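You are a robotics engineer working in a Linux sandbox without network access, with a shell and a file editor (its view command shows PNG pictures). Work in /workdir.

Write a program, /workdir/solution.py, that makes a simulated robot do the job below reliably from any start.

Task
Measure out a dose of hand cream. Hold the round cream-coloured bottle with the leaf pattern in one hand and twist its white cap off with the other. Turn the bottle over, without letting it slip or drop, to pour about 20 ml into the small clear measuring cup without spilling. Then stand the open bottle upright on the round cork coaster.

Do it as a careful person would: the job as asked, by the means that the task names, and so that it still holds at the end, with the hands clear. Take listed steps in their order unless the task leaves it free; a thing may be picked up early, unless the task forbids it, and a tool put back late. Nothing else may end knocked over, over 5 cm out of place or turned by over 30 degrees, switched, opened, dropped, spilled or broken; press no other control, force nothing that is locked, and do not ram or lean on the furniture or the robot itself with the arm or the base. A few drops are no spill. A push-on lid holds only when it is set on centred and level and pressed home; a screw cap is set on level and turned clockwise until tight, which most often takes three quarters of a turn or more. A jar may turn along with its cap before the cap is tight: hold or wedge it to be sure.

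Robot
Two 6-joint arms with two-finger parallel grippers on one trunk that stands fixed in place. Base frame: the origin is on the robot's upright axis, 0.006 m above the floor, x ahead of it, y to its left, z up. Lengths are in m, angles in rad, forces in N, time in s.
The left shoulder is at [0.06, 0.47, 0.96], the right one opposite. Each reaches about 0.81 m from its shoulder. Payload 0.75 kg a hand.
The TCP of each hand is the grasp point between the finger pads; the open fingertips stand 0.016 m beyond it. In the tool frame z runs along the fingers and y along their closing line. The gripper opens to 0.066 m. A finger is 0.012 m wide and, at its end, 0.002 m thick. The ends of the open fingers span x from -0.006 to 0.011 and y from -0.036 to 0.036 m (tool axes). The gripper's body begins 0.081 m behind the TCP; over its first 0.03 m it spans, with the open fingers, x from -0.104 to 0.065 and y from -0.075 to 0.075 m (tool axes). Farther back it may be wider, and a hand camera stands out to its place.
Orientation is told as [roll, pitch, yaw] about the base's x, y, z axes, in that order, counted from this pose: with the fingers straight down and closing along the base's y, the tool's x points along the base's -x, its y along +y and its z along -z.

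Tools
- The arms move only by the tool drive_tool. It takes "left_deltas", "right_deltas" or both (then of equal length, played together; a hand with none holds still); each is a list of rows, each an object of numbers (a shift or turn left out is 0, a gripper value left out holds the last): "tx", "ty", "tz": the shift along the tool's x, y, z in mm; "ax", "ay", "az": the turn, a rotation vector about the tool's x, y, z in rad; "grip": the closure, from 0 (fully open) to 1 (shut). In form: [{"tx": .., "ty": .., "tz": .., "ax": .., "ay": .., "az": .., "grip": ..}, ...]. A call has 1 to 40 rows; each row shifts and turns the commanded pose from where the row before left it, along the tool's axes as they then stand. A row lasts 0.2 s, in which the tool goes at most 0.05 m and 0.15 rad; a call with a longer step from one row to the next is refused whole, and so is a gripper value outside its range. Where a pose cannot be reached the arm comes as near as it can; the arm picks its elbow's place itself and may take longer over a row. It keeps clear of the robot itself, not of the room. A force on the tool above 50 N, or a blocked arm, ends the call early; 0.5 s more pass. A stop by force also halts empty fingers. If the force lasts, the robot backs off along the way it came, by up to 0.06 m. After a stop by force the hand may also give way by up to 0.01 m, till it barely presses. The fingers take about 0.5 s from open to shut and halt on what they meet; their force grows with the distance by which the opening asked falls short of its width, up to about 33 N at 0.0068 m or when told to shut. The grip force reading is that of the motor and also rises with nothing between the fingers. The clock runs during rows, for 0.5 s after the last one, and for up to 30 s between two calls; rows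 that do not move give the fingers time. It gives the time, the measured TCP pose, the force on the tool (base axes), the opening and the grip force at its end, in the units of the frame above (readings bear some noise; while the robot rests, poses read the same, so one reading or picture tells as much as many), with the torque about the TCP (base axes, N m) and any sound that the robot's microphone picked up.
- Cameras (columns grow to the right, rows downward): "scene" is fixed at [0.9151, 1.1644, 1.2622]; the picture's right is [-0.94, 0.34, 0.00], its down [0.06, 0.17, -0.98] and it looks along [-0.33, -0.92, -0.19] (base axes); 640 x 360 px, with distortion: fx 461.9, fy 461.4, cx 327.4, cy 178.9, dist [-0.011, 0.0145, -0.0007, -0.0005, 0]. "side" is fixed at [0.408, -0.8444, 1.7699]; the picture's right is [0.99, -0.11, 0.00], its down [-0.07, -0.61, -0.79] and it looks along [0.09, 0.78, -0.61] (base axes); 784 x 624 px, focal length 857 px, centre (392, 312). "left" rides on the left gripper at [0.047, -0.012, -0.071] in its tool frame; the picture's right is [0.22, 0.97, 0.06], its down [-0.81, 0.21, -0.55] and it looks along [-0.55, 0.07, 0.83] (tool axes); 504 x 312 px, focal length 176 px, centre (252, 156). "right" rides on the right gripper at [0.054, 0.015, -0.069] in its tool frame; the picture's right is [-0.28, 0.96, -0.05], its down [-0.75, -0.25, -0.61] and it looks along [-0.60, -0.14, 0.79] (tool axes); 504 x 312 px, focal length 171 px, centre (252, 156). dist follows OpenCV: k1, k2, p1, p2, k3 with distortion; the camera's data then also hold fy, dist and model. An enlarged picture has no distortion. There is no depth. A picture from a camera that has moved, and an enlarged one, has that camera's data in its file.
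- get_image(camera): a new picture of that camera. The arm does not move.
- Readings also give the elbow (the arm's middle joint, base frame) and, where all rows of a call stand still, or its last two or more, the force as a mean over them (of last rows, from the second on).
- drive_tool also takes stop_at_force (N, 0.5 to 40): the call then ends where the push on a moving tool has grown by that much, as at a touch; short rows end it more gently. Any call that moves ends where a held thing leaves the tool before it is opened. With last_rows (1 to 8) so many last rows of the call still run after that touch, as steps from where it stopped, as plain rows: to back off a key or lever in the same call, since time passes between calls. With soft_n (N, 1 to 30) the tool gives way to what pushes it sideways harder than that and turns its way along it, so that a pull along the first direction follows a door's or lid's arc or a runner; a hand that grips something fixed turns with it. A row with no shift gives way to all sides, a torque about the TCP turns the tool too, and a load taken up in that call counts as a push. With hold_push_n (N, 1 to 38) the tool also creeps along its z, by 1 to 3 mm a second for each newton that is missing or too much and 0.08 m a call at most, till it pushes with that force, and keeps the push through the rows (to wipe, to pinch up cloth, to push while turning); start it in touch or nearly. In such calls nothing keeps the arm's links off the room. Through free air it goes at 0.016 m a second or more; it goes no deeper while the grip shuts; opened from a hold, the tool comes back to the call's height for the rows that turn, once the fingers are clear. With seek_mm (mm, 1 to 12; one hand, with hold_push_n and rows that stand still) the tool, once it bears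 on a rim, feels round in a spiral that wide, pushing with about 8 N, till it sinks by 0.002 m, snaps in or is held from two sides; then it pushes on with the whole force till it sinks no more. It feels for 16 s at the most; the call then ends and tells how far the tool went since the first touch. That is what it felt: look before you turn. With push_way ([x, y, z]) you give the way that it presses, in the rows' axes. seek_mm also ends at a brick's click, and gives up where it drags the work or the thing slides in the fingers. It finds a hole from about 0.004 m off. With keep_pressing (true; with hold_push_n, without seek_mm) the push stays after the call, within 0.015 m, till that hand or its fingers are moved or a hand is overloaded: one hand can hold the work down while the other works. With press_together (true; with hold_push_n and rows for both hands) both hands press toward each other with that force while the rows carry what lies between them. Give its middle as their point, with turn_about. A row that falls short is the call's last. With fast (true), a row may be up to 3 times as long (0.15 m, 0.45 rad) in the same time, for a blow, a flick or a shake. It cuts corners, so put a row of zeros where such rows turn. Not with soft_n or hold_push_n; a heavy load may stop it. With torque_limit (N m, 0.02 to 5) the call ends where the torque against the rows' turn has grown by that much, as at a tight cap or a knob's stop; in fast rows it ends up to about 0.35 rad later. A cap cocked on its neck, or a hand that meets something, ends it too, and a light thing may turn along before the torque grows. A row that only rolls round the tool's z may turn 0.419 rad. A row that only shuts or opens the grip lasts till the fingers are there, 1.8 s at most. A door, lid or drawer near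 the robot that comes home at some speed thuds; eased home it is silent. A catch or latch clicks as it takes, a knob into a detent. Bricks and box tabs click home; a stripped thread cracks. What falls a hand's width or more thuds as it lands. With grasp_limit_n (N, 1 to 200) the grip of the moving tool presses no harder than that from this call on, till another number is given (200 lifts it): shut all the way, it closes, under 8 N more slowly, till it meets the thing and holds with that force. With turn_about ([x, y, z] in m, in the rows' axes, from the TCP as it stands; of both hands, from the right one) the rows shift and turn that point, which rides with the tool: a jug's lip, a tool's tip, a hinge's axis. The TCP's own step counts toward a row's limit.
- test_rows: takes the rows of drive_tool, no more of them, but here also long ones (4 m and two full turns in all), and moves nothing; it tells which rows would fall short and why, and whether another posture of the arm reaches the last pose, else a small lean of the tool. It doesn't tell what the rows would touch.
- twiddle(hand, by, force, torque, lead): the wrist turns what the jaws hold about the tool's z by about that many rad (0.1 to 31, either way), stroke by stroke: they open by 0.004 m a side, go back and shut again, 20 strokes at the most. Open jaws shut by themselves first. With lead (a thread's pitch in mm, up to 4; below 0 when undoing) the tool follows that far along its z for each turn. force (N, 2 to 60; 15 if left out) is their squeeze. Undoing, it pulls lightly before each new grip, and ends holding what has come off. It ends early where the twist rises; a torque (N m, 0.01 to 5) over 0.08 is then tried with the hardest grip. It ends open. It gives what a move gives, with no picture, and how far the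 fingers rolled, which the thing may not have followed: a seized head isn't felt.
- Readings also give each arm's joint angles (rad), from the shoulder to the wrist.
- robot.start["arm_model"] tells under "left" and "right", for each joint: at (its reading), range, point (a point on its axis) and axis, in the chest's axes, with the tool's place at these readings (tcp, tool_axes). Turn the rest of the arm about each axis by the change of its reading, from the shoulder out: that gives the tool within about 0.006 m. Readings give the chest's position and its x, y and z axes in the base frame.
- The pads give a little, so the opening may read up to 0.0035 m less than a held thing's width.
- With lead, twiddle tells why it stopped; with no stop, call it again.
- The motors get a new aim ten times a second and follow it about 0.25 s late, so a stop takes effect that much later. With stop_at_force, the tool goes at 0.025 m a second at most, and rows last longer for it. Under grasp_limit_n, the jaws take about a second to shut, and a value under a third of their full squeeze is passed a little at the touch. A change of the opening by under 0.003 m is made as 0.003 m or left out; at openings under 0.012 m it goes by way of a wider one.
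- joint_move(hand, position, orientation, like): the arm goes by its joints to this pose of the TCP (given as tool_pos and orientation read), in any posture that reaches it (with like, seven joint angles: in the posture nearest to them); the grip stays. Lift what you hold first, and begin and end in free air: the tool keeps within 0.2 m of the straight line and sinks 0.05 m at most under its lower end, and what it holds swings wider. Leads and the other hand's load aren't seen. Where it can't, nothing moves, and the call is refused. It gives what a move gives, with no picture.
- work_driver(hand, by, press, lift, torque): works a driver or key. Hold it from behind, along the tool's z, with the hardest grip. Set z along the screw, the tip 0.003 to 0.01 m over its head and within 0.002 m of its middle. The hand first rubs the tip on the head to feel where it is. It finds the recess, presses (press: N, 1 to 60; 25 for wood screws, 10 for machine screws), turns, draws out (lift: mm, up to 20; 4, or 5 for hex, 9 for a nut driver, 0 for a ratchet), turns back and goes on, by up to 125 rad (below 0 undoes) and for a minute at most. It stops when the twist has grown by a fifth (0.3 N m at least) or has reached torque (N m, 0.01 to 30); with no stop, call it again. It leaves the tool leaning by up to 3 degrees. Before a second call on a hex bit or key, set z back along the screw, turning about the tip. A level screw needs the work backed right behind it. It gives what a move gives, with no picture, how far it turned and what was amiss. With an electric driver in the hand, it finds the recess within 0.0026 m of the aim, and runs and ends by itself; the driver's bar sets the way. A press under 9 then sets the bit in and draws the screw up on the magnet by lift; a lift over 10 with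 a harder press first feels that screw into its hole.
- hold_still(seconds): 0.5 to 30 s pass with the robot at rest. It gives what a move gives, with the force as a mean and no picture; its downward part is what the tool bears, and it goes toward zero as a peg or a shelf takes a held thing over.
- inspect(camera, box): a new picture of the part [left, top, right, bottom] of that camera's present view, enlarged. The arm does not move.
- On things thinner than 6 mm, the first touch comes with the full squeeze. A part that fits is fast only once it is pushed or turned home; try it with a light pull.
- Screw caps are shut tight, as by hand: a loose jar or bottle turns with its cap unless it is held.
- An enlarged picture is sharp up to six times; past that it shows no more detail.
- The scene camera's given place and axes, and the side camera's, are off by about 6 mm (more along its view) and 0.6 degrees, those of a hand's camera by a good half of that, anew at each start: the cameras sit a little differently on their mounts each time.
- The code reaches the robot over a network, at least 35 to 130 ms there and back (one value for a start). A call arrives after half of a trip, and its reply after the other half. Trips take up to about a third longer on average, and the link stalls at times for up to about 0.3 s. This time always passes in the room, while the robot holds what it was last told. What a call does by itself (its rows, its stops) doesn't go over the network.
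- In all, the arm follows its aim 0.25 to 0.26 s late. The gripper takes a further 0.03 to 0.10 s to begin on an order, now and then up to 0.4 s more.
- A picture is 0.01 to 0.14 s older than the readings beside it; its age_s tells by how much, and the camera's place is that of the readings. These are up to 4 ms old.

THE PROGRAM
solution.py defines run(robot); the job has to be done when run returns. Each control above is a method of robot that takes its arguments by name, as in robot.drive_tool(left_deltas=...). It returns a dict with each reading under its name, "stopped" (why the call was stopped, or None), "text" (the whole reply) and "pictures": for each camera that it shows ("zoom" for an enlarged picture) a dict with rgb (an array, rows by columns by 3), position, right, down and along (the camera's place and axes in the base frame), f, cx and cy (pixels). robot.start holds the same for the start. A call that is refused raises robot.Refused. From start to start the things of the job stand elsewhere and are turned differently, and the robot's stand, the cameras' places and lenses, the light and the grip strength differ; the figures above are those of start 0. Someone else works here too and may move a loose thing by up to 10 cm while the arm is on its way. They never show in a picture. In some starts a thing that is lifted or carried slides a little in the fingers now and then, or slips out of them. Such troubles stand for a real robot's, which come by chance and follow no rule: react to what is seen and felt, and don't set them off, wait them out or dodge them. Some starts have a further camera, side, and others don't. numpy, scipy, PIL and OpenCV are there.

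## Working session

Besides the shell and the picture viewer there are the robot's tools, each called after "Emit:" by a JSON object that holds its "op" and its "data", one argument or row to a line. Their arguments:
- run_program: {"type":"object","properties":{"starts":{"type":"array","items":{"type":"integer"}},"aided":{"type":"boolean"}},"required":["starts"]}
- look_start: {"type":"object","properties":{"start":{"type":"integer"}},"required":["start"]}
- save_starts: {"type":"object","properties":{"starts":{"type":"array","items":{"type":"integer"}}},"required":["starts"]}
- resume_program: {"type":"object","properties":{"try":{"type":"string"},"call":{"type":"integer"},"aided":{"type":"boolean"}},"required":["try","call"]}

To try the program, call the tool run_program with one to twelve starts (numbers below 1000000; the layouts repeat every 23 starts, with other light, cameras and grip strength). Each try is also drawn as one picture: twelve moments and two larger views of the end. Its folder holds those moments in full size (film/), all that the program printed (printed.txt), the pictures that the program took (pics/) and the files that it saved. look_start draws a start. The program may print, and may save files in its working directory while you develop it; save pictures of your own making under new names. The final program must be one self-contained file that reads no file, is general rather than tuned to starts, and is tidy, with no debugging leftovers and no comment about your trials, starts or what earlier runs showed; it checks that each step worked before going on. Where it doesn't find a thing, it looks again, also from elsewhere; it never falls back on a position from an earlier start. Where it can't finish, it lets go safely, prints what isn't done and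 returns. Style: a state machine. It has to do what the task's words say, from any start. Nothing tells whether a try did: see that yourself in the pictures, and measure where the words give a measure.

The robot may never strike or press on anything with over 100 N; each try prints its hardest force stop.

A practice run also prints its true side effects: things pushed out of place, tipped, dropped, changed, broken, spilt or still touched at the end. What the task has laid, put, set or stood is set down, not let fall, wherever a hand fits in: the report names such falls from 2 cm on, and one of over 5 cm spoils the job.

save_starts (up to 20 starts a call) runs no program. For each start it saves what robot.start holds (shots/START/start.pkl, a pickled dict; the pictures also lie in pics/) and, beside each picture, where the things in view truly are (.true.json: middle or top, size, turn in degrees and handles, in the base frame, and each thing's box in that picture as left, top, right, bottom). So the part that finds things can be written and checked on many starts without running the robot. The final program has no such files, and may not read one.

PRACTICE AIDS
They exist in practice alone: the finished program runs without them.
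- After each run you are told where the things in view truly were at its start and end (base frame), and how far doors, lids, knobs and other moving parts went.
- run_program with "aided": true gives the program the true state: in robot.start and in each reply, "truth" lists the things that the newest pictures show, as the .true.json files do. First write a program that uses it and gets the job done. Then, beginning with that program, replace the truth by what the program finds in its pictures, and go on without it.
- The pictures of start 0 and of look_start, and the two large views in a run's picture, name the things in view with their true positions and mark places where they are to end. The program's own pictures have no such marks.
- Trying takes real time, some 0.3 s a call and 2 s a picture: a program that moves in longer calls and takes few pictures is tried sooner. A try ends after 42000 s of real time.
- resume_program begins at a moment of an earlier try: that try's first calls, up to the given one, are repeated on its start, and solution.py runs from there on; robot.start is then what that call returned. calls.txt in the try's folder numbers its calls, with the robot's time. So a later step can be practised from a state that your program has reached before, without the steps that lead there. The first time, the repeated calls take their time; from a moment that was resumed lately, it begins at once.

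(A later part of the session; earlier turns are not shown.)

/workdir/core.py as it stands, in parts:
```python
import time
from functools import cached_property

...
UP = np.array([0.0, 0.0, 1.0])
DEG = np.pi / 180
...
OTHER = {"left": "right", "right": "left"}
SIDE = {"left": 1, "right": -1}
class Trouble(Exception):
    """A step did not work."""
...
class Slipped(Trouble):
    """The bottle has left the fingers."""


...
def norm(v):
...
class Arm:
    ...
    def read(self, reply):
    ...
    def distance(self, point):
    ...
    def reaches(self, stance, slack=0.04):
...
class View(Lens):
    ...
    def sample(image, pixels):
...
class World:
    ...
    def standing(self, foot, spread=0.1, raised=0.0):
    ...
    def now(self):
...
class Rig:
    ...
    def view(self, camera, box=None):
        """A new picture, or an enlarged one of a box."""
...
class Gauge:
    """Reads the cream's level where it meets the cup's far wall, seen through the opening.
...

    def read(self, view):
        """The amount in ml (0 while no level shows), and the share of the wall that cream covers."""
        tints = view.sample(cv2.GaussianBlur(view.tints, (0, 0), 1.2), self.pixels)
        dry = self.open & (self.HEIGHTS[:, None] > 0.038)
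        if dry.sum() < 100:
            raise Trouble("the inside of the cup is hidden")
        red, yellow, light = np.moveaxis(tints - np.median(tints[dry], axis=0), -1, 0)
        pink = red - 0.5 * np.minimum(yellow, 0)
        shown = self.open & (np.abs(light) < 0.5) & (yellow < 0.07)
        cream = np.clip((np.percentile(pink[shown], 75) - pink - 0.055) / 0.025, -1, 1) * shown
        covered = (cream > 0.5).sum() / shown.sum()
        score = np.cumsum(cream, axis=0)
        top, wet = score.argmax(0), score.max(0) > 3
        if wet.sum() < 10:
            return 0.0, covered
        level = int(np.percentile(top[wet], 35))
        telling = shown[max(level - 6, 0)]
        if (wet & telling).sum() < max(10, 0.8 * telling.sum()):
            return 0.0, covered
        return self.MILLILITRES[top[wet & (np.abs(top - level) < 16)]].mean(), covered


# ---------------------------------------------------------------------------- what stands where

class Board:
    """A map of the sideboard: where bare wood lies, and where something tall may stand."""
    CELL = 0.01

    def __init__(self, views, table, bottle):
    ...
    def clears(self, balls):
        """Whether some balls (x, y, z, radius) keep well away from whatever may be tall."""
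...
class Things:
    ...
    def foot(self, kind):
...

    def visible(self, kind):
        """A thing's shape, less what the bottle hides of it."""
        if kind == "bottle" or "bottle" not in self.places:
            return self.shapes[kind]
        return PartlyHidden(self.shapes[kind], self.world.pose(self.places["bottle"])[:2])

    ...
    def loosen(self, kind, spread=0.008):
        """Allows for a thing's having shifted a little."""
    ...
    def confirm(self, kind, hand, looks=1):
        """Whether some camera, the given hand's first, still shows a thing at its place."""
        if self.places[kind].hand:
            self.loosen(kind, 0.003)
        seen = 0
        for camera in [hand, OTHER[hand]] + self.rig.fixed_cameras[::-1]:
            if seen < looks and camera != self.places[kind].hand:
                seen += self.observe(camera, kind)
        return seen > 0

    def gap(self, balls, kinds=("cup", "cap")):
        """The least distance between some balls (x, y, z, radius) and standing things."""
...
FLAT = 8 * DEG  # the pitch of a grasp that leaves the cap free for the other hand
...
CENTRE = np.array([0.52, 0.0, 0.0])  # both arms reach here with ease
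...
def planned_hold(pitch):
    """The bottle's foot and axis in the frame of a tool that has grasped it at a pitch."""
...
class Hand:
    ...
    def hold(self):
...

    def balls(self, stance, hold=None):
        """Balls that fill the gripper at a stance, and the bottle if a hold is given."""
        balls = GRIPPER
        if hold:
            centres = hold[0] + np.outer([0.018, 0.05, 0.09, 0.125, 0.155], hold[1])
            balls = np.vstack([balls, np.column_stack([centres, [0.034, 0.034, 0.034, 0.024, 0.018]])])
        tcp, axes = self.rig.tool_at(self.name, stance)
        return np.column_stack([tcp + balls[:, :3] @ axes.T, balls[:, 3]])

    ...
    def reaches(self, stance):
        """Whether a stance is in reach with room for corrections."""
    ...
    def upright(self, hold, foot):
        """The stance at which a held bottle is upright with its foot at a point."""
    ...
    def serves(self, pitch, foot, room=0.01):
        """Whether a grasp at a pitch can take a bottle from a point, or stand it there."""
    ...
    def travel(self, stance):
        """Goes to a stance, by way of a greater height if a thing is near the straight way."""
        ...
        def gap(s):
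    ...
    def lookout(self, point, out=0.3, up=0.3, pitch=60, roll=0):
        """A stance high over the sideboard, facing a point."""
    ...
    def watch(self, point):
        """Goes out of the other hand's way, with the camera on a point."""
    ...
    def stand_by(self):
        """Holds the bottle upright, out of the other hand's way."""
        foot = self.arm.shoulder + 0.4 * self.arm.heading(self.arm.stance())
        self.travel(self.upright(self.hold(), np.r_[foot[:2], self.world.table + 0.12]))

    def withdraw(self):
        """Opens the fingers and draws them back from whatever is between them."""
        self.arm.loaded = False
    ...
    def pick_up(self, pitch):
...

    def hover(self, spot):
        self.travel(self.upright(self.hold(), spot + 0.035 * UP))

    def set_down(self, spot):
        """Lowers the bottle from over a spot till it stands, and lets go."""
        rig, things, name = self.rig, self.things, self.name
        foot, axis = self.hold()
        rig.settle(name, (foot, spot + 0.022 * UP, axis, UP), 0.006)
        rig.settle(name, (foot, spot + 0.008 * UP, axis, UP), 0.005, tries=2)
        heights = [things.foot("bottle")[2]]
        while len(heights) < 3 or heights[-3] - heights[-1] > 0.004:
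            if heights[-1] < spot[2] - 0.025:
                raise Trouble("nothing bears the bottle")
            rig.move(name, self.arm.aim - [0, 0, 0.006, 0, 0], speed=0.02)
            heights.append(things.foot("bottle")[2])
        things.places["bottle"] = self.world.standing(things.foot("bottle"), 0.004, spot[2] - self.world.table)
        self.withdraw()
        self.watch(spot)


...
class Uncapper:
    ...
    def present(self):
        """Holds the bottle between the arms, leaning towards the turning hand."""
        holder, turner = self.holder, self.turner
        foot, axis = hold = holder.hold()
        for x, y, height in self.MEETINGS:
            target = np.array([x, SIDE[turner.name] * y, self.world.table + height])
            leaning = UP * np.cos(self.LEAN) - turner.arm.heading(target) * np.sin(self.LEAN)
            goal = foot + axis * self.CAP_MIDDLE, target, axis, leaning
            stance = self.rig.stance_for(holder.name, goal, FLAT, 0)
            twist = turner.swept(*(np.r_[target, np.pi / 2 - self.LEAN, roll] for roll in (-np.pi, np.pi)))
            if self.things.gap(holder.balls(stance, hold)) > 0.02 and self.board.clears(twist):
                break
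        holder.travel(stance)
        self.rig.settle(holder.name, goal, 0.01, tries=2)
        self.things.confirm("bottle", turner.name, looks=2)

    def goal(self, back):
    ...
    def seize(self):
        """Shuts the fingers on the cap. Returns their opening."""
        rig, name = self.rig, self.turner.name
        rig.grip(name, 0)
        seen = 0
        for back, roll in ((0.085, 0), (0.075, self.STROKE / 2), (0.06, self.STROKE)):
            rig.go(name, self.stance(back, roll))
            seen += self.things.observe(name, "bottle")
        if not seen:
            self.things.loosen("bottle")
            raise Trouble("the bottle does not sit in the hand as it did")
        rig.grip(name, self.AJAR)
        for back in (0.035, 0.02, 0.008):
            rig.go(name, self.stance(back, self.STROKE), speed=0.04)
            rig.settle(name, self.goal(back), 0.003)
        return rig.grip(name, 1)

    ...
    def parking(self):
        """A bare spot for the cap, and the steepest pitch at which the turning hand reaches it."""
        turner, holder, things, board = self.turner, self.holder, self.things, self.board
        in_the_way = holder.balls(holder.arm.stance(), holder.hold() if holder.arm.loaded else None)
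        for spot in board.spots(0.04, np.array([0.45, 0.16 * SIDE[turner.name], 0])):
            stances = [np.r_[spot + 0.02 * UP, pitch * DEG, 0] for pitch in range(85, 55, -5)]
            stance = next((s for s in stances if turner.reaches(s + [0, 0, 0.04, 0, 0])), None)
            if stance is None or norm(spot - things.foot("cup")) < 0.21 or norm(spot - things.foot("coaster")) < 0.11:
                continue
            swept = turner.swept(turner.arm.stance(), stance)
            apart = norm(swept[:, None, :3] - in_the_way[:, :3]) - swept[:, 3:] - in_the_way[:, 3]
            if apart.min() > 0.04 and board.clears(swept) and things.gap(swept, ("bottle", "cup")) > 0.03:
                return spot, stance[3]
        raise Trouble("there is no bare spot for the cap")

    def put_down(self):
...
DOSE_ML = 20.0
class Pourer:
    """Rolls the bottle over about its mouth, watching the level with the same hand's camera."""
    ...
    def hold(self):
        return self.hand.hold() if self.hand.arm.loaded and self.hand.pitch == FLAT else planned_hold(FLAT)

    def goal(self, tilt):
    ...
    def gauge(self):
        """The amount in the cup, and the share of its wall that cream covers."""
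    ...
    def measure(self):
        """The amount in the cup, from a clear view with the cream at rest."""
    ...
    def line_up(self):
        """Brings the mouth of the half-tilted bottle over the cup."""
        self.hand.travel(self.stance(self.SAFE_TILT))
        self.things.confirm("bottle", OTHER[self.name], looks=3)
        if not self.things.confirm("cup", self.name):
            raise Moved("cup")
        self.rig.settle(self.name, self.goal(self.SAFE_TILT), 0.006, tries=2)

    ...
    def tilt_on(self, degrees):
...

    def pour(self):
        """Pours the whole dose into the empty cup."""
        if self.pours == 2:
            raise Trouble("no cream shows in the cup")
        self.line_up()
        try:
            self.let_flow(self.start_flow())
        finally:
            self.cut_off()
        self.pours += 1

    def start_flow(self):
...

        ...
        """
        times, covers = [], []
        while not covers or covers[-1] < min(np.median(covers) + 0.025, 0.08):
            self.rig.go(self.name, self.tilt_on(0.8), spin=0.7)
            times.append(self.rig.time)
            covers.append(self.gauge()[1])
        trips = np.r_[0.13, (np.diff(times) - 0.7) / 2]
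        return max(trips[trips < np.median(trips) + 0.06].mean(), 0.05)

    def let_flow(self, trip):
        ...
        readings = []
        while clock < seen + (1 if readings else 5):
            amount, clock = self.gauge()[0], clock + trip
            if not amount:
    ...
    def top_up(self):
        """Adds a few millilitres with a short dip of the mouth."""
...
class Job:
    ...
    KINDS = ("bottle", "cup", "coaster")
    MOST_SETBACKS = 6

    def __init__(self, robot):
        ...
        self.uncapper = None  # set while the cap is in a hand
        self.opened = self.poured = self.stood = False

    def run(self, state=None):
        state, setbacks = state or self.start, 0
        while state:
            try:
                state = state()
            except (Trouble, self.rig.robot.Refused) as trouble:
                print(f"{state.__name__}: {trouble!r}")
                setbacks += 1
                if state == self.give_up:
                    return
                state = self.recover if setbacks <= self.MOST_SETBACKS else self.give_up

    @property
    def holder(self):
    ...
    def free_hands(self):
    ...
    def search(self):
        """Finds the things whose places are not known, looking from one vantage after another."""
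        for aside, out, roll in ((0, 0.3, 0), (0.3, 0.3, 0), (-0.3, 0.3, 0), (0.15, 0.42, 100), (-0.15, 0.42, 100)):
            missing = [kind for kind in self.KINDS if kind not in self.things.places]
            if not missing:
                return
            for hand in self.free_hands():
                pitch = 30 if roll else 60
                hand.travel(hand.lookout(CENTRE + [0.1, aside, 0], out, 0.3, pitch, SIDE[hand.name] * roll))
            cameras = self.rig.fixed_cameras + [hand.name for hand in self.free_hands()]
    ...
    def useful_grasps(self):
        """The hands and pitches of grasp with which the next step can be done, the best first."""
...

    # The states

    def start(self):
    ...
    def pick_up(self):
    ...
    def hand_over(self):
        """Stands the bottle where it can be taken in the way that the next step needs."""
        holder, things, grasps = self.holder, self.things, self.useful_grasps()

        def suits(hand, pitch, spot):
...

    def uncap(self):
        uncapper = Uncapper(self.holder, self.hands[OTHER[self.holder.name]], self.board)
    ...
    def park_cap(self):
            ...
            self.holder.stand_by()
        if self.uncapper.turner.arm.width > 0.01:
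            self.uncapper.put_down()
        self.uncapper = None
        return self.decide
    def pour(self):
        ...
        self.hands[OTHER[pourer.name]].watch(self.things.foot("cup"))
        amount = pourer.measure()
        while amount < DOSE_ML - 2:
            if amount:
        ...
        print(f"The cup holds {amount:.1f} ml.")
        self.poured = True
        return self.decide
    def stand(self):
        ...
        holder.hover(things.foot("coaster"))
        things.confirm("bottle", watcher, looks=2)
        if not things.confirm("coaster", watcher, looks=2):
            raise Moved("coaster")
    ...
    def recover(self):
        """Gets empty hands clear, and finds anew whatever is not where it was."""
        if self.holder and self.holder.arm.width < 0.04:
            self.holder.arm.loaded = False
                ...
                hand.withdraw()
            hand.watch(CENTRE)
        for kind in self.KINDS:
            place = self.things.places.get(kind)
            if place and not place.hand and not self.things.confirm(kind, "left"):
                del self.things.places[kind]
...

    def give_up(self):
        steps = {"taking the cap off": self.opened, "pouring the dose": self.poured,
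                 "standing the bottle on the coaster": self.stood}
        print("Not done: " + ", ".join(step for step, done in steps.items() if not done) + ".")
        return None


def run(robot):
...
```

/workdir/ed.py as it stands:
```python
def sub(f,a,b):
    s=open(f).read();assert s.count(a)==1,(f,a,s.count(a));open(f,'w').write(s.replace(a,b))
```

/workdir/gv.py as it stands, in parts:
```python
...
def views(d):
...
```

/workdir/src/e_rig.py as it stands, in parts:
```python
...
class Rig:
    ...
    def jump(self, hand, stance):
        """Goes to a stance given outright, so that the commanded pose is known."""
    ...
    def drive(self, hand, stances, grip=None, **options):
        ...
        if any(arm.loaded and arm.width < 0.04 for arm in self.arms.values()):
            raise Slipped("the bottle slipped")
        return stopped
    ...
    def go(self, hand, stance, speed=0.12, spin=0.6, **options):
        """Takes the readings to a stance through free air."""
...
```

View /workdir/v/a.png

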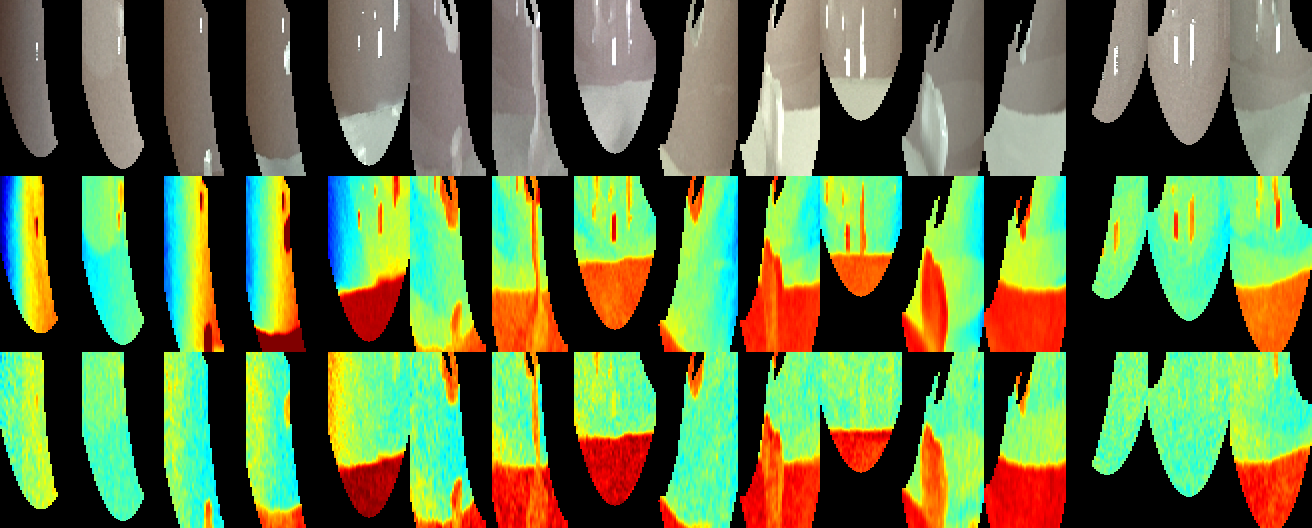

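```bash
cd /workdir && cat > t28.py <<'E'
from gv import *
for d in sorted(glob.glob('runs/01[89]*/gauges.pkl')+glob.glob('runs/02*/gauges.pkl')):
    d=d.split('/')[1];R={w:([],[]) for w in (.45,.5,.55,.6)};V=list(views(d))
    for i,(n,v,cup,b,ml,*_) in enumerate(V):
        G=Gauge(v,cup,b);t=v.sample(cv2.GaussianBlur(v.tints,(0,0),1.6),G.pixels);dry=G.open&(G.HEIGHTS[:,None]>.038)
        if dry.sum()<100 or d=='019_start16' and i>8:continue
        r,y,l=np.moveaxis(t-np.median(t[dry],0),-1,0);shown=G.open&(abs(l)<.8)
        for w in R:
            p=w*r-(1-w)*y;p=np.percentile(p[shown],75)-p
            if i<2 or d[:3]=='021' or d[:3]=='020' and i<17:R[w][0].append(np.percentile(p[shown],97.5))
            elif ml and 9<ml<30:
                m=shown&(G.MILLILITRES[:,None]<ml-3)
                if m.sum()>30:R[w][1].append(np.percentile(p[m],15))
    if V:print(d,*[f"| {w}: wall {max(a)*1e3:.0f} cream {min(c+[.999])*1e3:.0f}" for w,(a,c) in R.items()])
E
python3 t28.py
```

```text
018_start13 | 0.45: wall 20 cream 35 | 0.5: wall 25 cream 38 | 0.55: wall 29 cream 41 | 0.6: wall 33 cream 43
018_start18 | 0.45: wall 11 cream 29 | 0.5: wall 14 cream 35 | 0.55: wall 20 cream 41 | 0.6: wall 27 cream 47
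018_start2 | 0.45: wall 14 cream 40 | 0.5: wall 18 cream 47 | 0.55: wall 23 cream 54 | 0.6: wall 28 cream 61
018_start6 | 0.45: wall 16 cream 40 | 0.5: wall 21 cream 44 | 0.55: wall 27 cream 49 | 0.6: wall 34 cream 53
018_start9 | 0.45: wall 15 cream 35 | 0.5: wall 21 cream 40 | 0.55: wall 27 cream 45 | 0.6: wall 33 cream 48
019_start11 | 0.45: wall 20 cream 999 | 0.5: wall 24 cream 999 | 0.55: wall 28 cream 999 | 0.6: wall 35 cream 999
019_start12 | 0.45: wall 12 cream 999 | 0.5: wall 16 cream 999 | 0.55: wall 21 cream 999 | 0.6: wall 27 cream 999
019_start16 | 0.45: wall 19 cream 54 | 0.5: wall 21 cream 58 | 0.55: wall 24 cream 63 | 0.6: wall 30 cream 67
019_start19 | 0.45: wall 13 cream 41 | 0.5: wall 15 cream 46 | 0.55: wall 19 cream 51 | 0.6: wall 24 cream 55
019_start5 | 0.45: wall 19 cream 999 | 0.5: wall 22 cream 999 | 0.55: wall 24 cream 999 | 0.6: wall 28 cream 999
019_start7 | 0.45: wall 14 cream 41 | 0.5: wall 16 cream 45 | 0.55: wall 20 cream 48 | 0.6: wall 23 cream 51
020_start2 | 0.45: wall 16 cream 58 | 0.5: wall 13 cream 65 | 0.55: wall 16 cream 73 | 0.6: wall 24 cream 82
021_start2 | 0.45: wall 23 cream 999 | 0.5: wall 32 cream 999 | 0.55: wall 40 cream 999 | 0.6: wall 49 cream 999
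```

```bash
cd /workdir && sed -i 's/(.45,.5,.55,.6)/(.5,.6,.7,.85)/; s/p=np.percentile(p\[shown\],75)-p/C=shown.sum(0)>20;shown=shown\&C;ref=np.zeros(41);ref[C]=ndimage.grey_closing(np.nanpercentile(np.where(shown,p,np.nan)[:,C],75,axis=0),13,mode="nearest");p=ref-p/' t28.py && python3 t28.py; sed -i 's/,13,mode/,1,mode/' t28.py && python3 t28.py
```

```text
018_start13 | 0.5: wall 27 cream 21 | 0.6: wall 36 cream 24 | 0.7: wall 41 cream 27 | 0.85: wall 49 cream 33
018_start18 | 0.5: wall 13 cream 20 | 0.6: wall 26 cream 18 | 0.7: wall 40 cream 16 | 0.85: wall 62 cream 13
018_start2 | 0.5: wall 18 cream 21 | 0.6: wall 28 cream 25 | 0.7: wall 37 cream 29 | 0.85: wall 51 cream 35
018_start6 | 0.5: wall 21 cream 4 | 0.6: wall 32 cream 4 | 0.7: wall 45 cream 4 | 0.85: wall 63 cream 4
018_start9 | 0.5: wall 21 cream 3 | 0.6: wall 32 cream 3 | 0.7: wall 43 cream 3 | 0.85: wall 58 cream 3
019_start11 | 0.5: wall 23 cream 999 | 0.6: wall 36 cream 999 | 0.7: wall 48 cream 999 | 0.85: wall 67 cream 999
019_start12 | 0.5: wall 16 cream 999 | 0.6: wall 26 cream 999 | 0.7: wall 37 cream 999 | 0.85: wall 54 cream 999
019_start16 | 0.5: wall 21 cream 56 | 0.6: wall 30 cream 68 | 0.7: wall 38 cream 78 | 0.85: wall 51 cream 91
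019_start19 | 0.5: wall 15 cream 46 | 0.6: wall 24 cream 56 | 0.7: wall 35 cream 63 | 0.85: wall 49 cream 74
019_start5 | 0.5: wall 22 cream 999 | 0.6: wall 27 cream 999 | 0.7: wall 32 cream 999 | 0.85: wall 40 cream 999
019_start7 | 0.5: wall 16 cream 43 | 0.6: wall 22 cream 50 | 0.7: wall 32 cream 58 | 0.85: wall 46 cream 69
020_start2 | 0.5: wall 15 cream 65 | 0.6: wall 19 cream 78 | 0.7: wall 24 cream 89 | 0.85: wall 32 cream 102
021_start2 | 0.5: wall 17 cream 999 | 0.6: wall 22 cream 999 | 0.7: wall 28 cream 999 | 0.85: wall 36 cream 999
018_start13 | 0.5: wall 24 cream 3 | 0.6: wall 31 cream 3 | 0.7: wall 37 cream 3 | 0.85: wall 46 cream 2
018_start18 | 0.5: wall 13 cream 2 | 0.6: wall 25 cream 2 | 0.7: wall 39 cream 3 | 0.85: wall 61 cream 4
018_start2 | 0.5: wall 18 cream 10 | 0.6: wall 27 cream 11 | 0.7: wall 37 cream 13 | 0.85: wall 50 cream 15
018_start6 | 0.5: wall 19 cream 2 | 0.6: wall 31 cream 3 | 0.7: wall 43 cream 3 | 0.85: wall 61 cream 3
018_start9 | 0.5: wall 19 cream 2 | 0.6: wall 30 cream 2 | 0.7: wall 41 cream 2 | 0.85: wall 58 cream 2
019_start11 | 0.5: wall 21 cream 999 | 0.6: wall 32 cream 999 | 0.7: wall 44 cream 999 | 0.85: wall 62 cream 999
019_start12 | 0.5: wall 15 cream 999 | 0.6: wall 25 cream 999 | 0.7: wall 37 cream 999 | 0.85: wall 54 cream 999
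019_start16 | 0.5: wall 19 cream 54 | 0.6: wall 27 cream 65 | 0.7: wall 35 cream 75 | 0.85: wall 48 cream 88
019_start19 | 0.5: wall 14 cream 44 | 0.6: wall 23 cream 50 | 0.7: wall 34 cream 58 | 0.85: wall 48 cream 68
019_start5 | 0.5: wall 21 cream 999 | 0.6: wall 27 cream 999 | 0.7: wall 32 cream 999 | 0.85: wall 40 cream 999
019_start7 | 0.5: wall 15 cream 18 | 0.6: wall 22 cream 19 | 0.7: wall 31 cream 21 | 0.85: wall 45 cream 24
020_start2 | 0.5: wall 13 cream 64 | 0.6: wall 19 cream 71 | 0.7: wall 24 cream 78 | 0.85: wall 32 cream 88
021_start2 | 0.5: wall 16 cream 999 | 0.6: wall 21 cream 999 | 0.7: wall 27 cream 999 | 0.85: wall 36 cream 999
```

```bash
cd /workdir && python3 - <<'E'
s=open('src/f_gauge.py').read()
s=s[:s.index('    def read(self, view):')]+'''    def read(self, view):
        """The amount in ml (0 while no level shows), and the share of the wall that cream covers."""
        if self.open.sum() < 400:
            raise Trouble("the inside of the cup is hidden")
        tints = view.sample(cv2.GaussianBlur(view.tints, (0, 0), 1.4), self.pixels)
        red, yellow, _ = np.moveaxis(tints, -1, 0)
        pink, magenta = 0.7 * red - 0.3 * yellow, 0.45 * red - 0.55 * yellow
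        cream = ((pink < np.percentile(pink[self.open], 75) - 0.045)
                 & (magenta < np.percentile(magenta[self.open], 75) - 0.024))
        return self.amount(pink), cream[self.open & (self.HEIGHTS[:, None] < 0.04)].mean()

    def amount(self, pink):
        """Finds the line across the wall above which it turns sharply pinker."""
        telling = self.open[10:] & self.open[:-10]
        step = (pink[10:] - pink[:-10]) * telling
        step = ndimage.uniform_filter1d(step, 5, axis=0)
        near = np.clip(ndimage.maximum_filter1d(step, 7, axis=0), 0, 0.06)
        columns = np.arange(step.shape[1])
        slants = np.outer(np.linspace(-0.7, 0.7, 11), columns - columns.mean()).round().astype(int)
        lines = np.clip(np.arange(len(step))[:, None, None] + slants, 4, len(step) - 5)
        lines = lines.reshape(-1, len(columns))
        line = lines[np.argmax(np.sum(near[lines, columns] ** 2, axis=1))]
        wet = near[line, columns] > 0.028
        if wet.sum() < max(9, 0.55 * telling[line, columns].sum()):
            return 0.0
        peaks = line - 4 + step[line + np.arange(-4, 5)[:, None], columns].argmax(0)
        return self.MILLILITRES[5 + peaks[wet]].mean()
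'''
open('src/f_gauge.py','w').write(s)
E
cat src/[a-k]_*.py > core.py; cat > t24.py <<'E'
from gv import *
for d in sorted(glob.glob('runs/'+sys.argv[1]+'*/gauges.pkl')):
    d=d.split('/')[1];o=[]
    for n,v,cup,b,ml,pale,age in views(d):
        try:a,c=Gauge(v,cup,b).read(v);s=(f'{a:.1f}' if a else f'c{c*100:.0f}')+(f'({ml:.1f})' if ml and abs(ml-a)>.6 else '')
        except Trouble:s='X'
        if not o or o[-1]!=s:o.append(s)
    print(d,*o)
E
python3 t24.py '01[89]'; python3 t24.py '02[01]'
```

```text
018_start11
018_start13 c1 c0 c20 c16 1.9(3.6) 4.3(5.8) 6.2(8.9) 8.1(10.5) 10.1(11.9) 10.7(12.5) 12.3(13.8) 13.3(14.3) 14.5(15.4) 23.2
018_start18 c0 c6 c11 c7 c5 c13 3.1 5.6(4.9) 7.6 8.6 9.8 11.1 12.1 13.2 14.4(13.7) 15.9 23.2
018_start2 c0 c5 c2 c1 c8 c0 c7 2.1 4.5 5.8(6.6) 7.4 8.8 10.2(11.0) 11.1 12.2(12.9) 13.3(14.0) 14.4(15.0) 15.0 21.0(21.7)
018_start6 c0 c7 c5 2.3 4.8 7.0(5.4) 8.7 10.4 11.6 13.6 15.1 16.0 24.9(24.2)
018_start9 c0 c29 c12 c2 c9 c10 c4 c12 c30 c29 c30 7.4(6.2) 8.3 8.7(7.9) 9.6(8.9) 10.6 10.9 12.0 12.9 13.0 13.6 13.9 15.1 23.2
019_start11 c1 c0 c2 c0 c1 c0 c1 c0
019_start12 c0
019_start16 c0 c12 11.0(10.1) 10.9 10.5(9.8) c45 c41 c42 c41 39.8 c46 c40 c41 c42 40.2 c43 40.5 40.4 c41 40.2 c44 11.2(10.5)
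019_start19 c0 2.7 15.2 16.0 17.1 19.6
019_start5 c0 c3 c0 c5
019_start7 c0 c12 14.2(13.2) 15.2(14.1) 15.6(14.9) 16.6(15.8) 17.0(16.2) 19.6
020_start2 c0 c4 c0 c4 c0 c8 1.1 3.2 4.3 9.4 10.0 10.1 9.9 12.3(12.9) 16.2 20.7 27.5 35.2(34.6)
021_start2 c0 c2 c1 c2 c0 c1 c2 c0
```

```bash
cd /workdir && python3 - <<'E'
from ed import sub
sub('src/a_geometry.py','''import time
from functools''','''"""Measures out a dose of hand cream.

One hand holds the bottle while the other twists the cap off and puts it down. The bottle is then
rolled over above the cup, the rising level is watched with the hand's camera, and the open bottle
is stood on the coaster. The things are found by their outlines, and each sighting also refines a
model of the arms' and cameras' errors. The state machine is the class Job at the end.
"""
from functools''')

# pouring
sub('src/j_pour.py','''    def pour(self):
        """Pours the whole dose into the empty cup."""
        if self.pours == 2:
            raise Trouble("no cream shows in the cup")
        self.line_up()
''','''    def dose(self):
        """Pours, measures and tops up till the cup holds the dose. Returns the amount."""
        amount = self.measure()
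        while amount < DOSE_ML - 2:
            if amount < DOSE_ML / 2 and self.pours < 3:
                self.pour()
            elif amount:
                self.top_up()
            else:
                raise Trouble("no cream shows in the cup")
            amount = self.measure()
        return amount

    def pour(self):
        self.line_up()
''')
sub('src/j_pour.py','''        times, covers = [], []
        while not covers or covers[-1] < min(np.median(covers) + 0.025, 0.08):
            self.rig.go(self.name, self.tilt_on(0.8), spin=0.7)
            times.append(self.rig.time)
            covers.append(self.gauge()[1])
''','''        times, covers, running = [], [], False
        while not running:
            self.rig.go(self.name, self.tilt_on(0.9), spin=0.7)
            amount, covered = self.gauge()
            times.append(self.rig.time)
            covers.append(covered)
            running = amount > 0 or covered > np.median(covers) + 0.025
''')
sub('src/j_pour.py','(1 if readings else 5)','(1 if readings else 4)')
sub('src/j_pour.py','''        self.things.confirm("bottle", OTHER[self.name], looks=3)
''','''        if not self.hand.check_hold(looks=3):
            raise Trouble("the bottle is not seen in the hand")
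''')
sub('src/j_pour.py','''        return self.hand.hold() if self.hand.arm.loaded and self.hand.pitch == FLAT else planned_hold(FLAT)
''','''        ready = self.hand.arm.loaded and self.hand.pitch == FLAT
        return self.hand.hold() if ready else planned_hold(FLAT)
''')

# holding
sub('src/g_scene.py','''        if self.places[kind].hand:
            self.loosen(kind, 0.003)
''','')
sub('src/h_hands.py','''    def balls(self, stance, hold=None):''','''    def check_hold(self, looks=2):
        """Sees how the bottle sits in the fingers now. Returns whether it was seen."""
        for spread in (0.003, 0.012):
            self.things.loosen("bottle", spread)
            if self.things.confirm("bottle", OTHER[self.name], looks):
                return True
        return False

    def balls(self, stance, hold=None):''')
sub('src/h_hands.py','''        self.travel(self.upright(self.hold(), np.r_[foot[:2], self.world.table + 0.12]))
''','''        self.travel(self.upright(self.hold(), np.r_[foot[:2], self.world.table + 0.12]))
        if not self.arm.sure:
            self.rig.jump(self.name, self.arm.aim)
''')
sub('src/h_hands.py','''        things.places["bottle"] = self.world.standing(things.foot("bottle"), 0.004, spot[2] - self.world.table)
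''','''        raised = spot[2] - self.world.table
        things.places["bottle"] = self.world.standing(things.foot("bottle"), 0.004, raised)
''')
sub('src/h_hands.py','''    def hover(self, spot):
        self.travel(self.upright(self.hold(), spot + 0.035 * UP))
''','''    def hover(self, spot):
        self.travel(self.upright(self.hold(), spot + 0.035 * UP))
        self.check_hold()
''')
sub('src/i_cap.py','''        self.things.confirm("bottle", turner.name, looks=2)
''','''        holder.check_hold()
''')
sub('src/i_cap.py','''            self.things.loosen("bottle")
''','')
s=open('src/i_cap.py').read()
a=s.index('        for spot in board.spots(0.04');b=s.index('        raise Trouble("there is no bare spot for the cap")')
s=s[:a]+'''        near = np.array([0.45, 0.16 * SIDE[turner.name], 0])
        spots = [spot for margin, from_cup in ((0.04, 0.21), (0.03, 0.14))
                 for spot in board.spots(margin, near)
                 if things.distance(spot, ["cup"]) > from_cup and things.distance(spot, ["coaster"]) > 0.11]
        for spot in spots:
            stances = [np.r_[spot + 0.02 * UP, pitch * DEG, 0] for pitch in range(85, 55, -5)]
            stance = next((s for s in stances if turner.reaches(s + [0, 0, 0.04, 0, 0])), None)
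            if stance is None:
                continue
            swept = turner.swept(turner.arm.stance(), stance)
            apart = norm(swept[:, None, :3] - in_the_way[:, :3]) - swept[:, 3:] - in_the_way[:, 3]
            if apart.min() > 0.04 and board.clears(swept) and things.gap(swept, ("bottle", "cup")) > 0.03:
                return spot, stance[3]
'''+s[b:]
open('src/i_cap.py','w').write(s)
sub('src/g_scene.py','''    def visible(self, kind):''','''    def distance(self, point, kinds):
        """How far a point is from the nearest of some things, of those whose places are known."""
        return min((norm(point - self.foot(kind)) for kind in kinds if kind in self.places), default=1.0)

    def visible(self, kind):''')

# the job
sub('src/k_job.py','''    def run(self, state=None):
        state, setbacks = state or self.start, 0
        while state:
            try:
                state = state()
            except (Trouble, self.rig.robot.Refused) as trouble:
                print(f"{state.__name__}: {trouble!r}")
                setbacks += 1
                if state == self.give_up:
                    return
                state = self.recover if setbacks <= self.MOST_SETBACKS else self.give_up
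''','''    def run(self):
        state = self.start
        while state:
            state = self.attempt(state)

    def attempt(self, state):
        """Runs a state and returns the next one, which after a setback is to recover or to give up."""
        try:
            return state()
        except (Trouble, self.rig.robot.Refused) as trouble:
            print(f"{state.__name__}: {trouble!r}")
            self.setbacks += 1
            return self.recover if self.setbacks <= self.MOST_SETBACKS else self.give_up
''')
sub('src/k_job.py','''self.stood = False
''','''self.stood = False
        self.setbacks = 0
''')
sub('src/k_job.py','''    MOST_SETBACKS = 6
''','''    MOST_SETBACKS = 7
    # How far aside the hands look, how far out they reach, and their pitch and roll in degrees.
    VANTAGES = ((0, 0.3, 60, 0), (0.3, 0.3, 60, 0), (-0.3, 0.3, 60, 0),
                (0.15, 0.42, 30, 100), (-0.15, 0.42, 30, 100))
''')
sub('src/k_job.py','''        for aside, out, roll in ((0, 0.3, 0), (0.3, 0.3, 0), (-0.3, 0.3, 0), (0.15, 0.42, 100), (-0.15, 0.42, 100)):
''','''        for aside, out, pitch, roll in self.VANTAGES:
''')
sub('src/k_job.py','''                pitch = 30 if roll else 60
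''','')
s=open('src/k_job.py').read()
a=s.index('        holder, things, grasps = self.holder');b=s.index('    def uncap(self):')
s=s[:a]+'''        grasps = self.useful_grasps()
        for spot in self.bare_spots():
            if any(self.suits(hand, pitch, spot) for hand, pitch in grasps):
                self.set_aside(spot)
                return self.decide
        raise Trouble("there is no way to get the bottle to where it is needed")

'''+s[b:]
a=s.index('        amount = pourer.measure()\n        while');b=s.index('        self.poured = True')
s=s[:a]+'''        print(f"The cup holds {pourer.dose():.1f} ml.")
'''+s[b:]
open('src/k_job.py','w').write(s)
sub('src/k_job.py','''    # The states
''','''    def suits(self, hand, pitch, spot):
        """Whether a grasp can stand the bottle on a spot, or take it from there, with room to spare."""
        if not (0.42 < hand.arm.distance(spot) < 0.74 and hand.serves(pitch, spot, 0.025)):
            return False
        return self.board.clears(hand.swept(hand.lookout(spot), hand.upright(planned_hold(pitch), spot)))

    def bare_spots(self):
        """Free places on the sideboard where the holding hand can stand the bottle."""
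        return (spot for spot in self.board.spots(0.045, CENTRE)
                if self.things.distance(spot, ("cup", "coaster", "cap")) > 0.1
                and self.suits(self.holder, self.holder.pitch, spot))

    def set_aside(self, spot=None):
        """Stands the bottle on a given bare spot, or on the handiest one."""
        spot = next(self.bare_spots(), None) if spot is None else spot
        if spot is None:
            raise Trouble("there is no bare spot for the bottle")
        self.holder.hover(spot)
        self.holder.set_down(np.r_[spot[:2], self.rig.world.table])

    # The states
''')
sub('src/k_job.py','''        if self.uncapper.turner.arm.width > 0.01:
            self.uncapper.put_down()
''','''        if self.uncapper.turner.arm.width < 0.01:
            raise Slipped("cap")
        self.uncapper.put_down()
''')
sub('src/k_job.py','''        things.confirm("bottle", watcher, looks=2)
''','')
sub('src/k_job.py','''        for hand in self.free_hands():
            if hand.arm.distance''','''        if self.uncapper and not 0.01 < self.uncapper.turner.arm.width < 0.04:
            self.uncapper = None
        for hand in self.free_hands():
            if hand.arm.distance''')
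sub('src/k_job.py','''            hand.watch(CENTRE)
        for kind''','''            hand.watch(CENTRE)
        if self.holder:
            self.holder.stand_by()
        for kind''')
sub('src/k_job.py','''    def give_up(self):
''','''    def give_up(self):
        """Sets down what the hands hold, and tells what is left undone."""
        if self.holder:
            self.attempt(self.set_aside)
        if self.uncapper:
            self.attempt(self.park_cap)
''')
sub('src/a_geometry.py','"""The bottle has left the fingers."""','"""A thing, named by the argument, has left the fingers."""')
sub('src/e_rig.py','Slipped("the bottle slipped")','Slipped("bottle")')
E
cat src/[a-k]_*.py > core.py; awk 'length>110{print FILENAME": "FNR": "length}' src/*.py; python3 -m pyflakes core.py 2>&1 | head; cat fake.py
```

```text
python3.13: No module named pyflakes
"""kinematic stand-in to test planning logic"""
import sys,time,core
from top import *
np.set_printoptions(precision=3,suppress=True,linewidth=200)
class Fake:
    class Refused(Exception):pass
    def __init__(s,d):
        s.start=d;s.a={h:Arm(h,d) for h in HANDS};s.cmd={h:(a.aim[:3].copy(),a.axes_at(a.aim)) for h,a in s.a.items()};s.q={h:a.joints.copy() for h,a in s.a.items()}
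        s.w={h:.066 for h in HANDS};s.t=0;s.n=0;s.min={}
    def step(s,h):
        a=s.a[h];p,R=s.cmd[h];pit=np.arctan2(-R[2,2],R[:,2]@a.heading(p));r=a.axes_at(np.r_[p,pit,0]).T@R;st=np.r_[p,pit,np.arctan2(r[1,0],r[0,0])]
        if not a.reaches(st,-.04): print('   UNREACHABLE',s.state,h,st)
        q=a.joints_at(st);lo,hi=np.array(Arm.LAGS[int(s.job.rig.arms[h].loaded)])*DEG*1.2
        s.q[h]=np.clip(s.q[h],q+lo,q+hi)
        J=s.job;H=J.hands[h]
        if H.arm.loaded:
            for _ in range(3):
                _,_,t,R=a.chain(s.q[h]);z=(t+R@H.hold()[0])[2]-J.rig.world.table
                if z<0:s.q[h][1]+=z/a.distance(t)
        if len(J.things.places)>=3:
            B={k:J.hands[k].balls(s.a[k].stance(s.q[k]),J.hands[k].hold() if J.hands[k].arm.loaded else None) for k in HANDS}
            g={'cup':J.things.gap(B[h],['cup']),'cap':J.things.gap(B[h],['cap']),'table':np.min(B[h][2:11,2]-B[h][2:11,3])-J.rig.world.table}
            L,R=B['left'][:22],B['right'][:22];g['arms']=np.min(norm(L[:,None,:3]-R[:,:3])-L[:,3:]-R[:,3])
            if s.state=='uncap':g.pop('arms')
            for k,v in g.items():
                if v<s.min.get(k,(9,))[0]:s.min[k]=(round(float(v),3),s.state)
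    def reply(s):
        s.n+=1;r={'stopped':None,'text':'','time_s':s.t}
        for h,a in s.a.items():
            _,_,t,R=a.chain(s.q[h]);r.update({h+'_joint angles':np.insert(s.q[h],2,0),h+'_gripper_width':s.w[h],h+'_contact_force':[0,0,0],h+'_tool_pos':t,h+'_orientation':Rotation.from_matrix(R*[-1,1,-1]).as_euler('xyz')})
        return r
    def joint_move(s,hand,position,orientation,like):
        s.cmd[hand]=np.array(position),Rotation.from_euler('xyz',orientation).as_matrix()*[-1,1,-1];s.step(hand);s.t+=3;return s.reply()
    def drive_tool(s,fast=False,**k):
        for h in HANDS:
            for r in k.get(h+'_deltas',[]):
                p,R=s.cmd[h];d=np.array([r['tx'],r['ty'],r['tz']])/1e3;w=np.array([r['ax'],r['ay'],r['az']]);assert norm(d)<.05*(1+2*fast) and norm(w)<.15*(1+2*fast),(d,w)
                s.cmd[h]=p+R@d,R@rot(w);s.step(h);s.t+=.2
                if 'grip' in r:s.w[h]=.066*(1-r['grip']) if r['grip']<1 else(.028 if s.state=='uncap' else .055)
        s.t+=.6;return s.reply()
    def hold_still(s,seconds):s.t+=seconds;return s.reply()
def sim(st,jit=0):
    d,t=load(st);f=Fake(d);J=f.job=Job(f);W=J.rig.world;z=t['cork coaster']['centre'][2]-.0024;W.values[W.top]=z
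    rng=np.random.default_rng(st+jit)
    while 1:
        T={k:np.r_[t[n]['centre'][:2]+rng.uniform(-.05,.05,2)*(jit>0),z] for k,n in(('bottle','hand cream bottle'),('cup','measuring cup'),('coaster','cork coaster'))}
        if min(norm(T[a]-T[b]) for a in T for b in T if a<b)>.075:break
    LX,LY=t['rechargeable lantern']['centre'][:2] if 'rechargeable lantern' in t else (.5,.6)
    def find(k,v):J.things.places[k]=W.standing(T[k]);return True
    J.things.find=find;J.things.observe=lambda c,k:True;J.rig.calibrate_fingers=lambda h:True
    class V:
        camera='scene';moment=None
        def __setattr__(s,k,v):pass
        eye=np.array([1.5,0,2])
        def project(s,p):return p
        def wooden(s,p):return ((p[...,2]>z+.03)|((p[...,0]>.39)&(p[...,0]<.85)&(norm(p-[.5,LY-.6,z])>.045)&(norm(p-[.64,LY-.16,z])>.06)&(norm(p-T['coaster'])>.046)))&(norm(p[...,:2]-[LX,LY])>.046)&(p[...,1]<LY+.08)
    J.rig.view=lambda c:V()
    t0=[None]
    def gauge(self,*a):
        f.t+=.2;J.rig.time=f.t
        if t0[0] is None and W.pose(J.things.places['bottle'])[1][2]<-.25:t0[0]=f.t
        return (True,None,0) if t0[0] is None else(True,min(20,5*(f.t-t0[0])),.2)
    core.Pourer.gauge=gauge;core.time.sleep=lambda x:0
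    state=J.start;log=[];t1=time.time()
    try:
        while state and len(log)<25:
            f.state=state.__name__;state=state()
            if f.state=='pick_up':log.append(J.holder.name[0].upper()+'%.0f'%(J.holder.pitch/DEG))
            elif f.state=='hand_over':log.append('over%s'%J.things.foot('bottle')[:2].round(2))
            elif f.state=='park_cap':log.append('cap%s'%J.things.foot('cap')[:2].round(2))
            elif f.state in('pour','stand'):log.append(f.state)
    except Trouble as e:log.append('TROUBLE %s %r %s'%(f.state,e,[v[:2] for v in T.values()]))
    print(st,*log,'t%.0f n%d'%(f.t,f.n),{k:v for k,v in f.min.items() if v[0]<.02})
if __name__=='__main__':
    for st in range(23):sim(st,int(sys.argv[1]))
```

```bash
cd /workdir && python3 - <<'E'
from ed import sub
s=open('src/k_job.py').read()
a=s.index('        if self.holder and self.holder.arm.width < 0.04:');b=s.index('        for kind in self.KINDS:\n            place = self.things.places.get')
s=s[:a]+'        self.clear_hands()\n'+s[b:]
open('src/k_job.py','w').write(s)
sub('src/k_job.py','''    # The states
''','''    def clear_hands(self):
        """Notes what the hands have lost, and takes both up and away from the things."""
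        if self.holder and self.holder.arm.width < 0.04:
            self.holder.arm.loaded = False
            del self.things.places["bottle"]
        if self.uncapper and not 0.01 < self.uncapper.turner.arm.width < 0.04:
            self.uncapper = None
        for hand in self.free_hands():
            if hand.arm.distance(hand.arm.stance()) > 0.33 or hand.arm.width < 0.06:
                hand.withdraw()
        for hand in self.hands.values():
            if hand is not self.holder:
                hand.watch(CENTRE)
        if self.holder:
            self.holder.stand_by()

    # The states
''')
sub('src/k_job.py','''        self.holder.hover(spot)
''','''        self.hands[OTHER[self.holder.name]].watch(spot)
        self.holder.hover(spot)
''')
sub('src/k_job.py','''        if self.holder:
            self.attempt(self.set_aside)
        if self.uncapper:
            self.attempt(self.park_cap)
''','''        self.attempt(self.clear_hands)
        if self.uncapper:
            self.attempt(self.park_cap)
        if self.holder:
            self.attempt(self.set_aside)
        self.attempt(self.clear_hands)
''')
sub('fake.py','''        return (True,None,0) if t0[0] is None else(True,min(20,5*(f.t-t0[0])),.2)
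    core.Pourer.gauge=gauge;core.time.sleep=lambda x:0''','''        return (0,0) if t0[0] is None else(min(16+3*(f.t-t0[0]>14),5*(f.t-t0[0])),.2)
    core.Pourer.gauge=gauge''')
sub('fake.py','''    print(st,*log''','''    if len(sys.argv)>2:
        f.state='pick_up';J.pick_up();f.state='give_up';J.give_up();assert not J.holder
    print(st,*log''')
E
cat src/[a-k]_*.py > core.py; (python3 fake.py 0 g > f0.txt 2>&1 &  python3 fake.py 1 > f1.txt 2>&1; wait); grep -v "^Not done" f0.txt | cut -c1-150 | head -30; grep -c stand f1.txt; grep "TROU\|UNRE\|{'\|Error" f1.txt | cut -c1-200
```

```text
The cup holds 19.0 ml.
0 R8 cap[0.44 0.16] pour over[0.6 0. ] L8 stand t216 n98 {'cup': (0.017, 'pour')}
The cup holds 19.0 ml.
1 R8 cap[0.44 0.16] pour over[ 0.46 -0.04] L8 stand t214 n98 {}
The cup holds 19.0 ml.
2 R8 cap[0.42 0.06] pour stand t193 n84 {}
The cup holds 19.0 ml.
3 R8 cap[0.44 0.16] pour over[ 0.54 -0.04] L8 stand t217 n98 {}
The cup holds 19.0 ml.
4 R8 cap[0.44 0.16] pour over[0.6 0. ] L8 stand t215 n98 {}
The cup holds 19.0 ml.
5 R8 cap[0.44 0.16] pour stand t188 n82 {}
The cup holds 19.0 ml.
6 L8 cap[ 0.44 -0.16] pour stand t204 n92 {}
The cup holds 19.0 ml.
7 R8 cap[0.44 0.16] pour stand t186 n82 {}
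The cup holds 19.0 ml.
8 R8 cap[0.44 0.16] pour over[0.6 0. ] L8 stand t225 n104 {}
The cup holds 19.0 ml.
9 L8 cap[ 0.42 -0.2 ] pour stand t187 n84 {}
The cup holds 19.0 ml.
10 R8 cap[0.42 0.16] pour stand t188 n83 {}
The cup holds 19.0 ml.
11 R28 over[0.6 0. ] L8 cap[ 0.44 -0.34] pour stand t219 n100 {'cup': (0.017, 'hand_over')}
The cup holds 19.0 ml.
12 L8 cap[ 0.44 -0.16] pour stand t183 n83 {}
The cup holds 19.0 ml.
13 R8 cap[0.44 0.16] pour over[0.6 0. ] L8 stand t219 n99 {}
The cup holds 19.0 ml.
14 R8 cap[0.44 0.16] pour over[ 0.6  -0.02] L8 stand t216 n99 {}
23
0 R8 cap[0.44 0.16] pour over[0.6 0. ] L8 stand t181 n81 {'cup': (0.018, 'pour')}
13 R8 cap[0.44 0.16] pour over[0.6 0. ] L8 stand t182 n81 {'cup': (0.014, 'pick_up')}
19 R8 cap[0.44 0.16] pour over[0.6 0. ] R18 stand t183 n83 {'cup': (0.016, 'stand')}
```

```bash
cd /workdir && grep -c "^Not done" f0.txt; grep "TROU\|UNRE\|Error\|Trouble" f0.txt | cut -c1-200; cp core.py solution.py; python3 -c "import solution" && wc -l solution.py; cp solution.py sol_v1.py
```

```text
23
1677 solution.py
```

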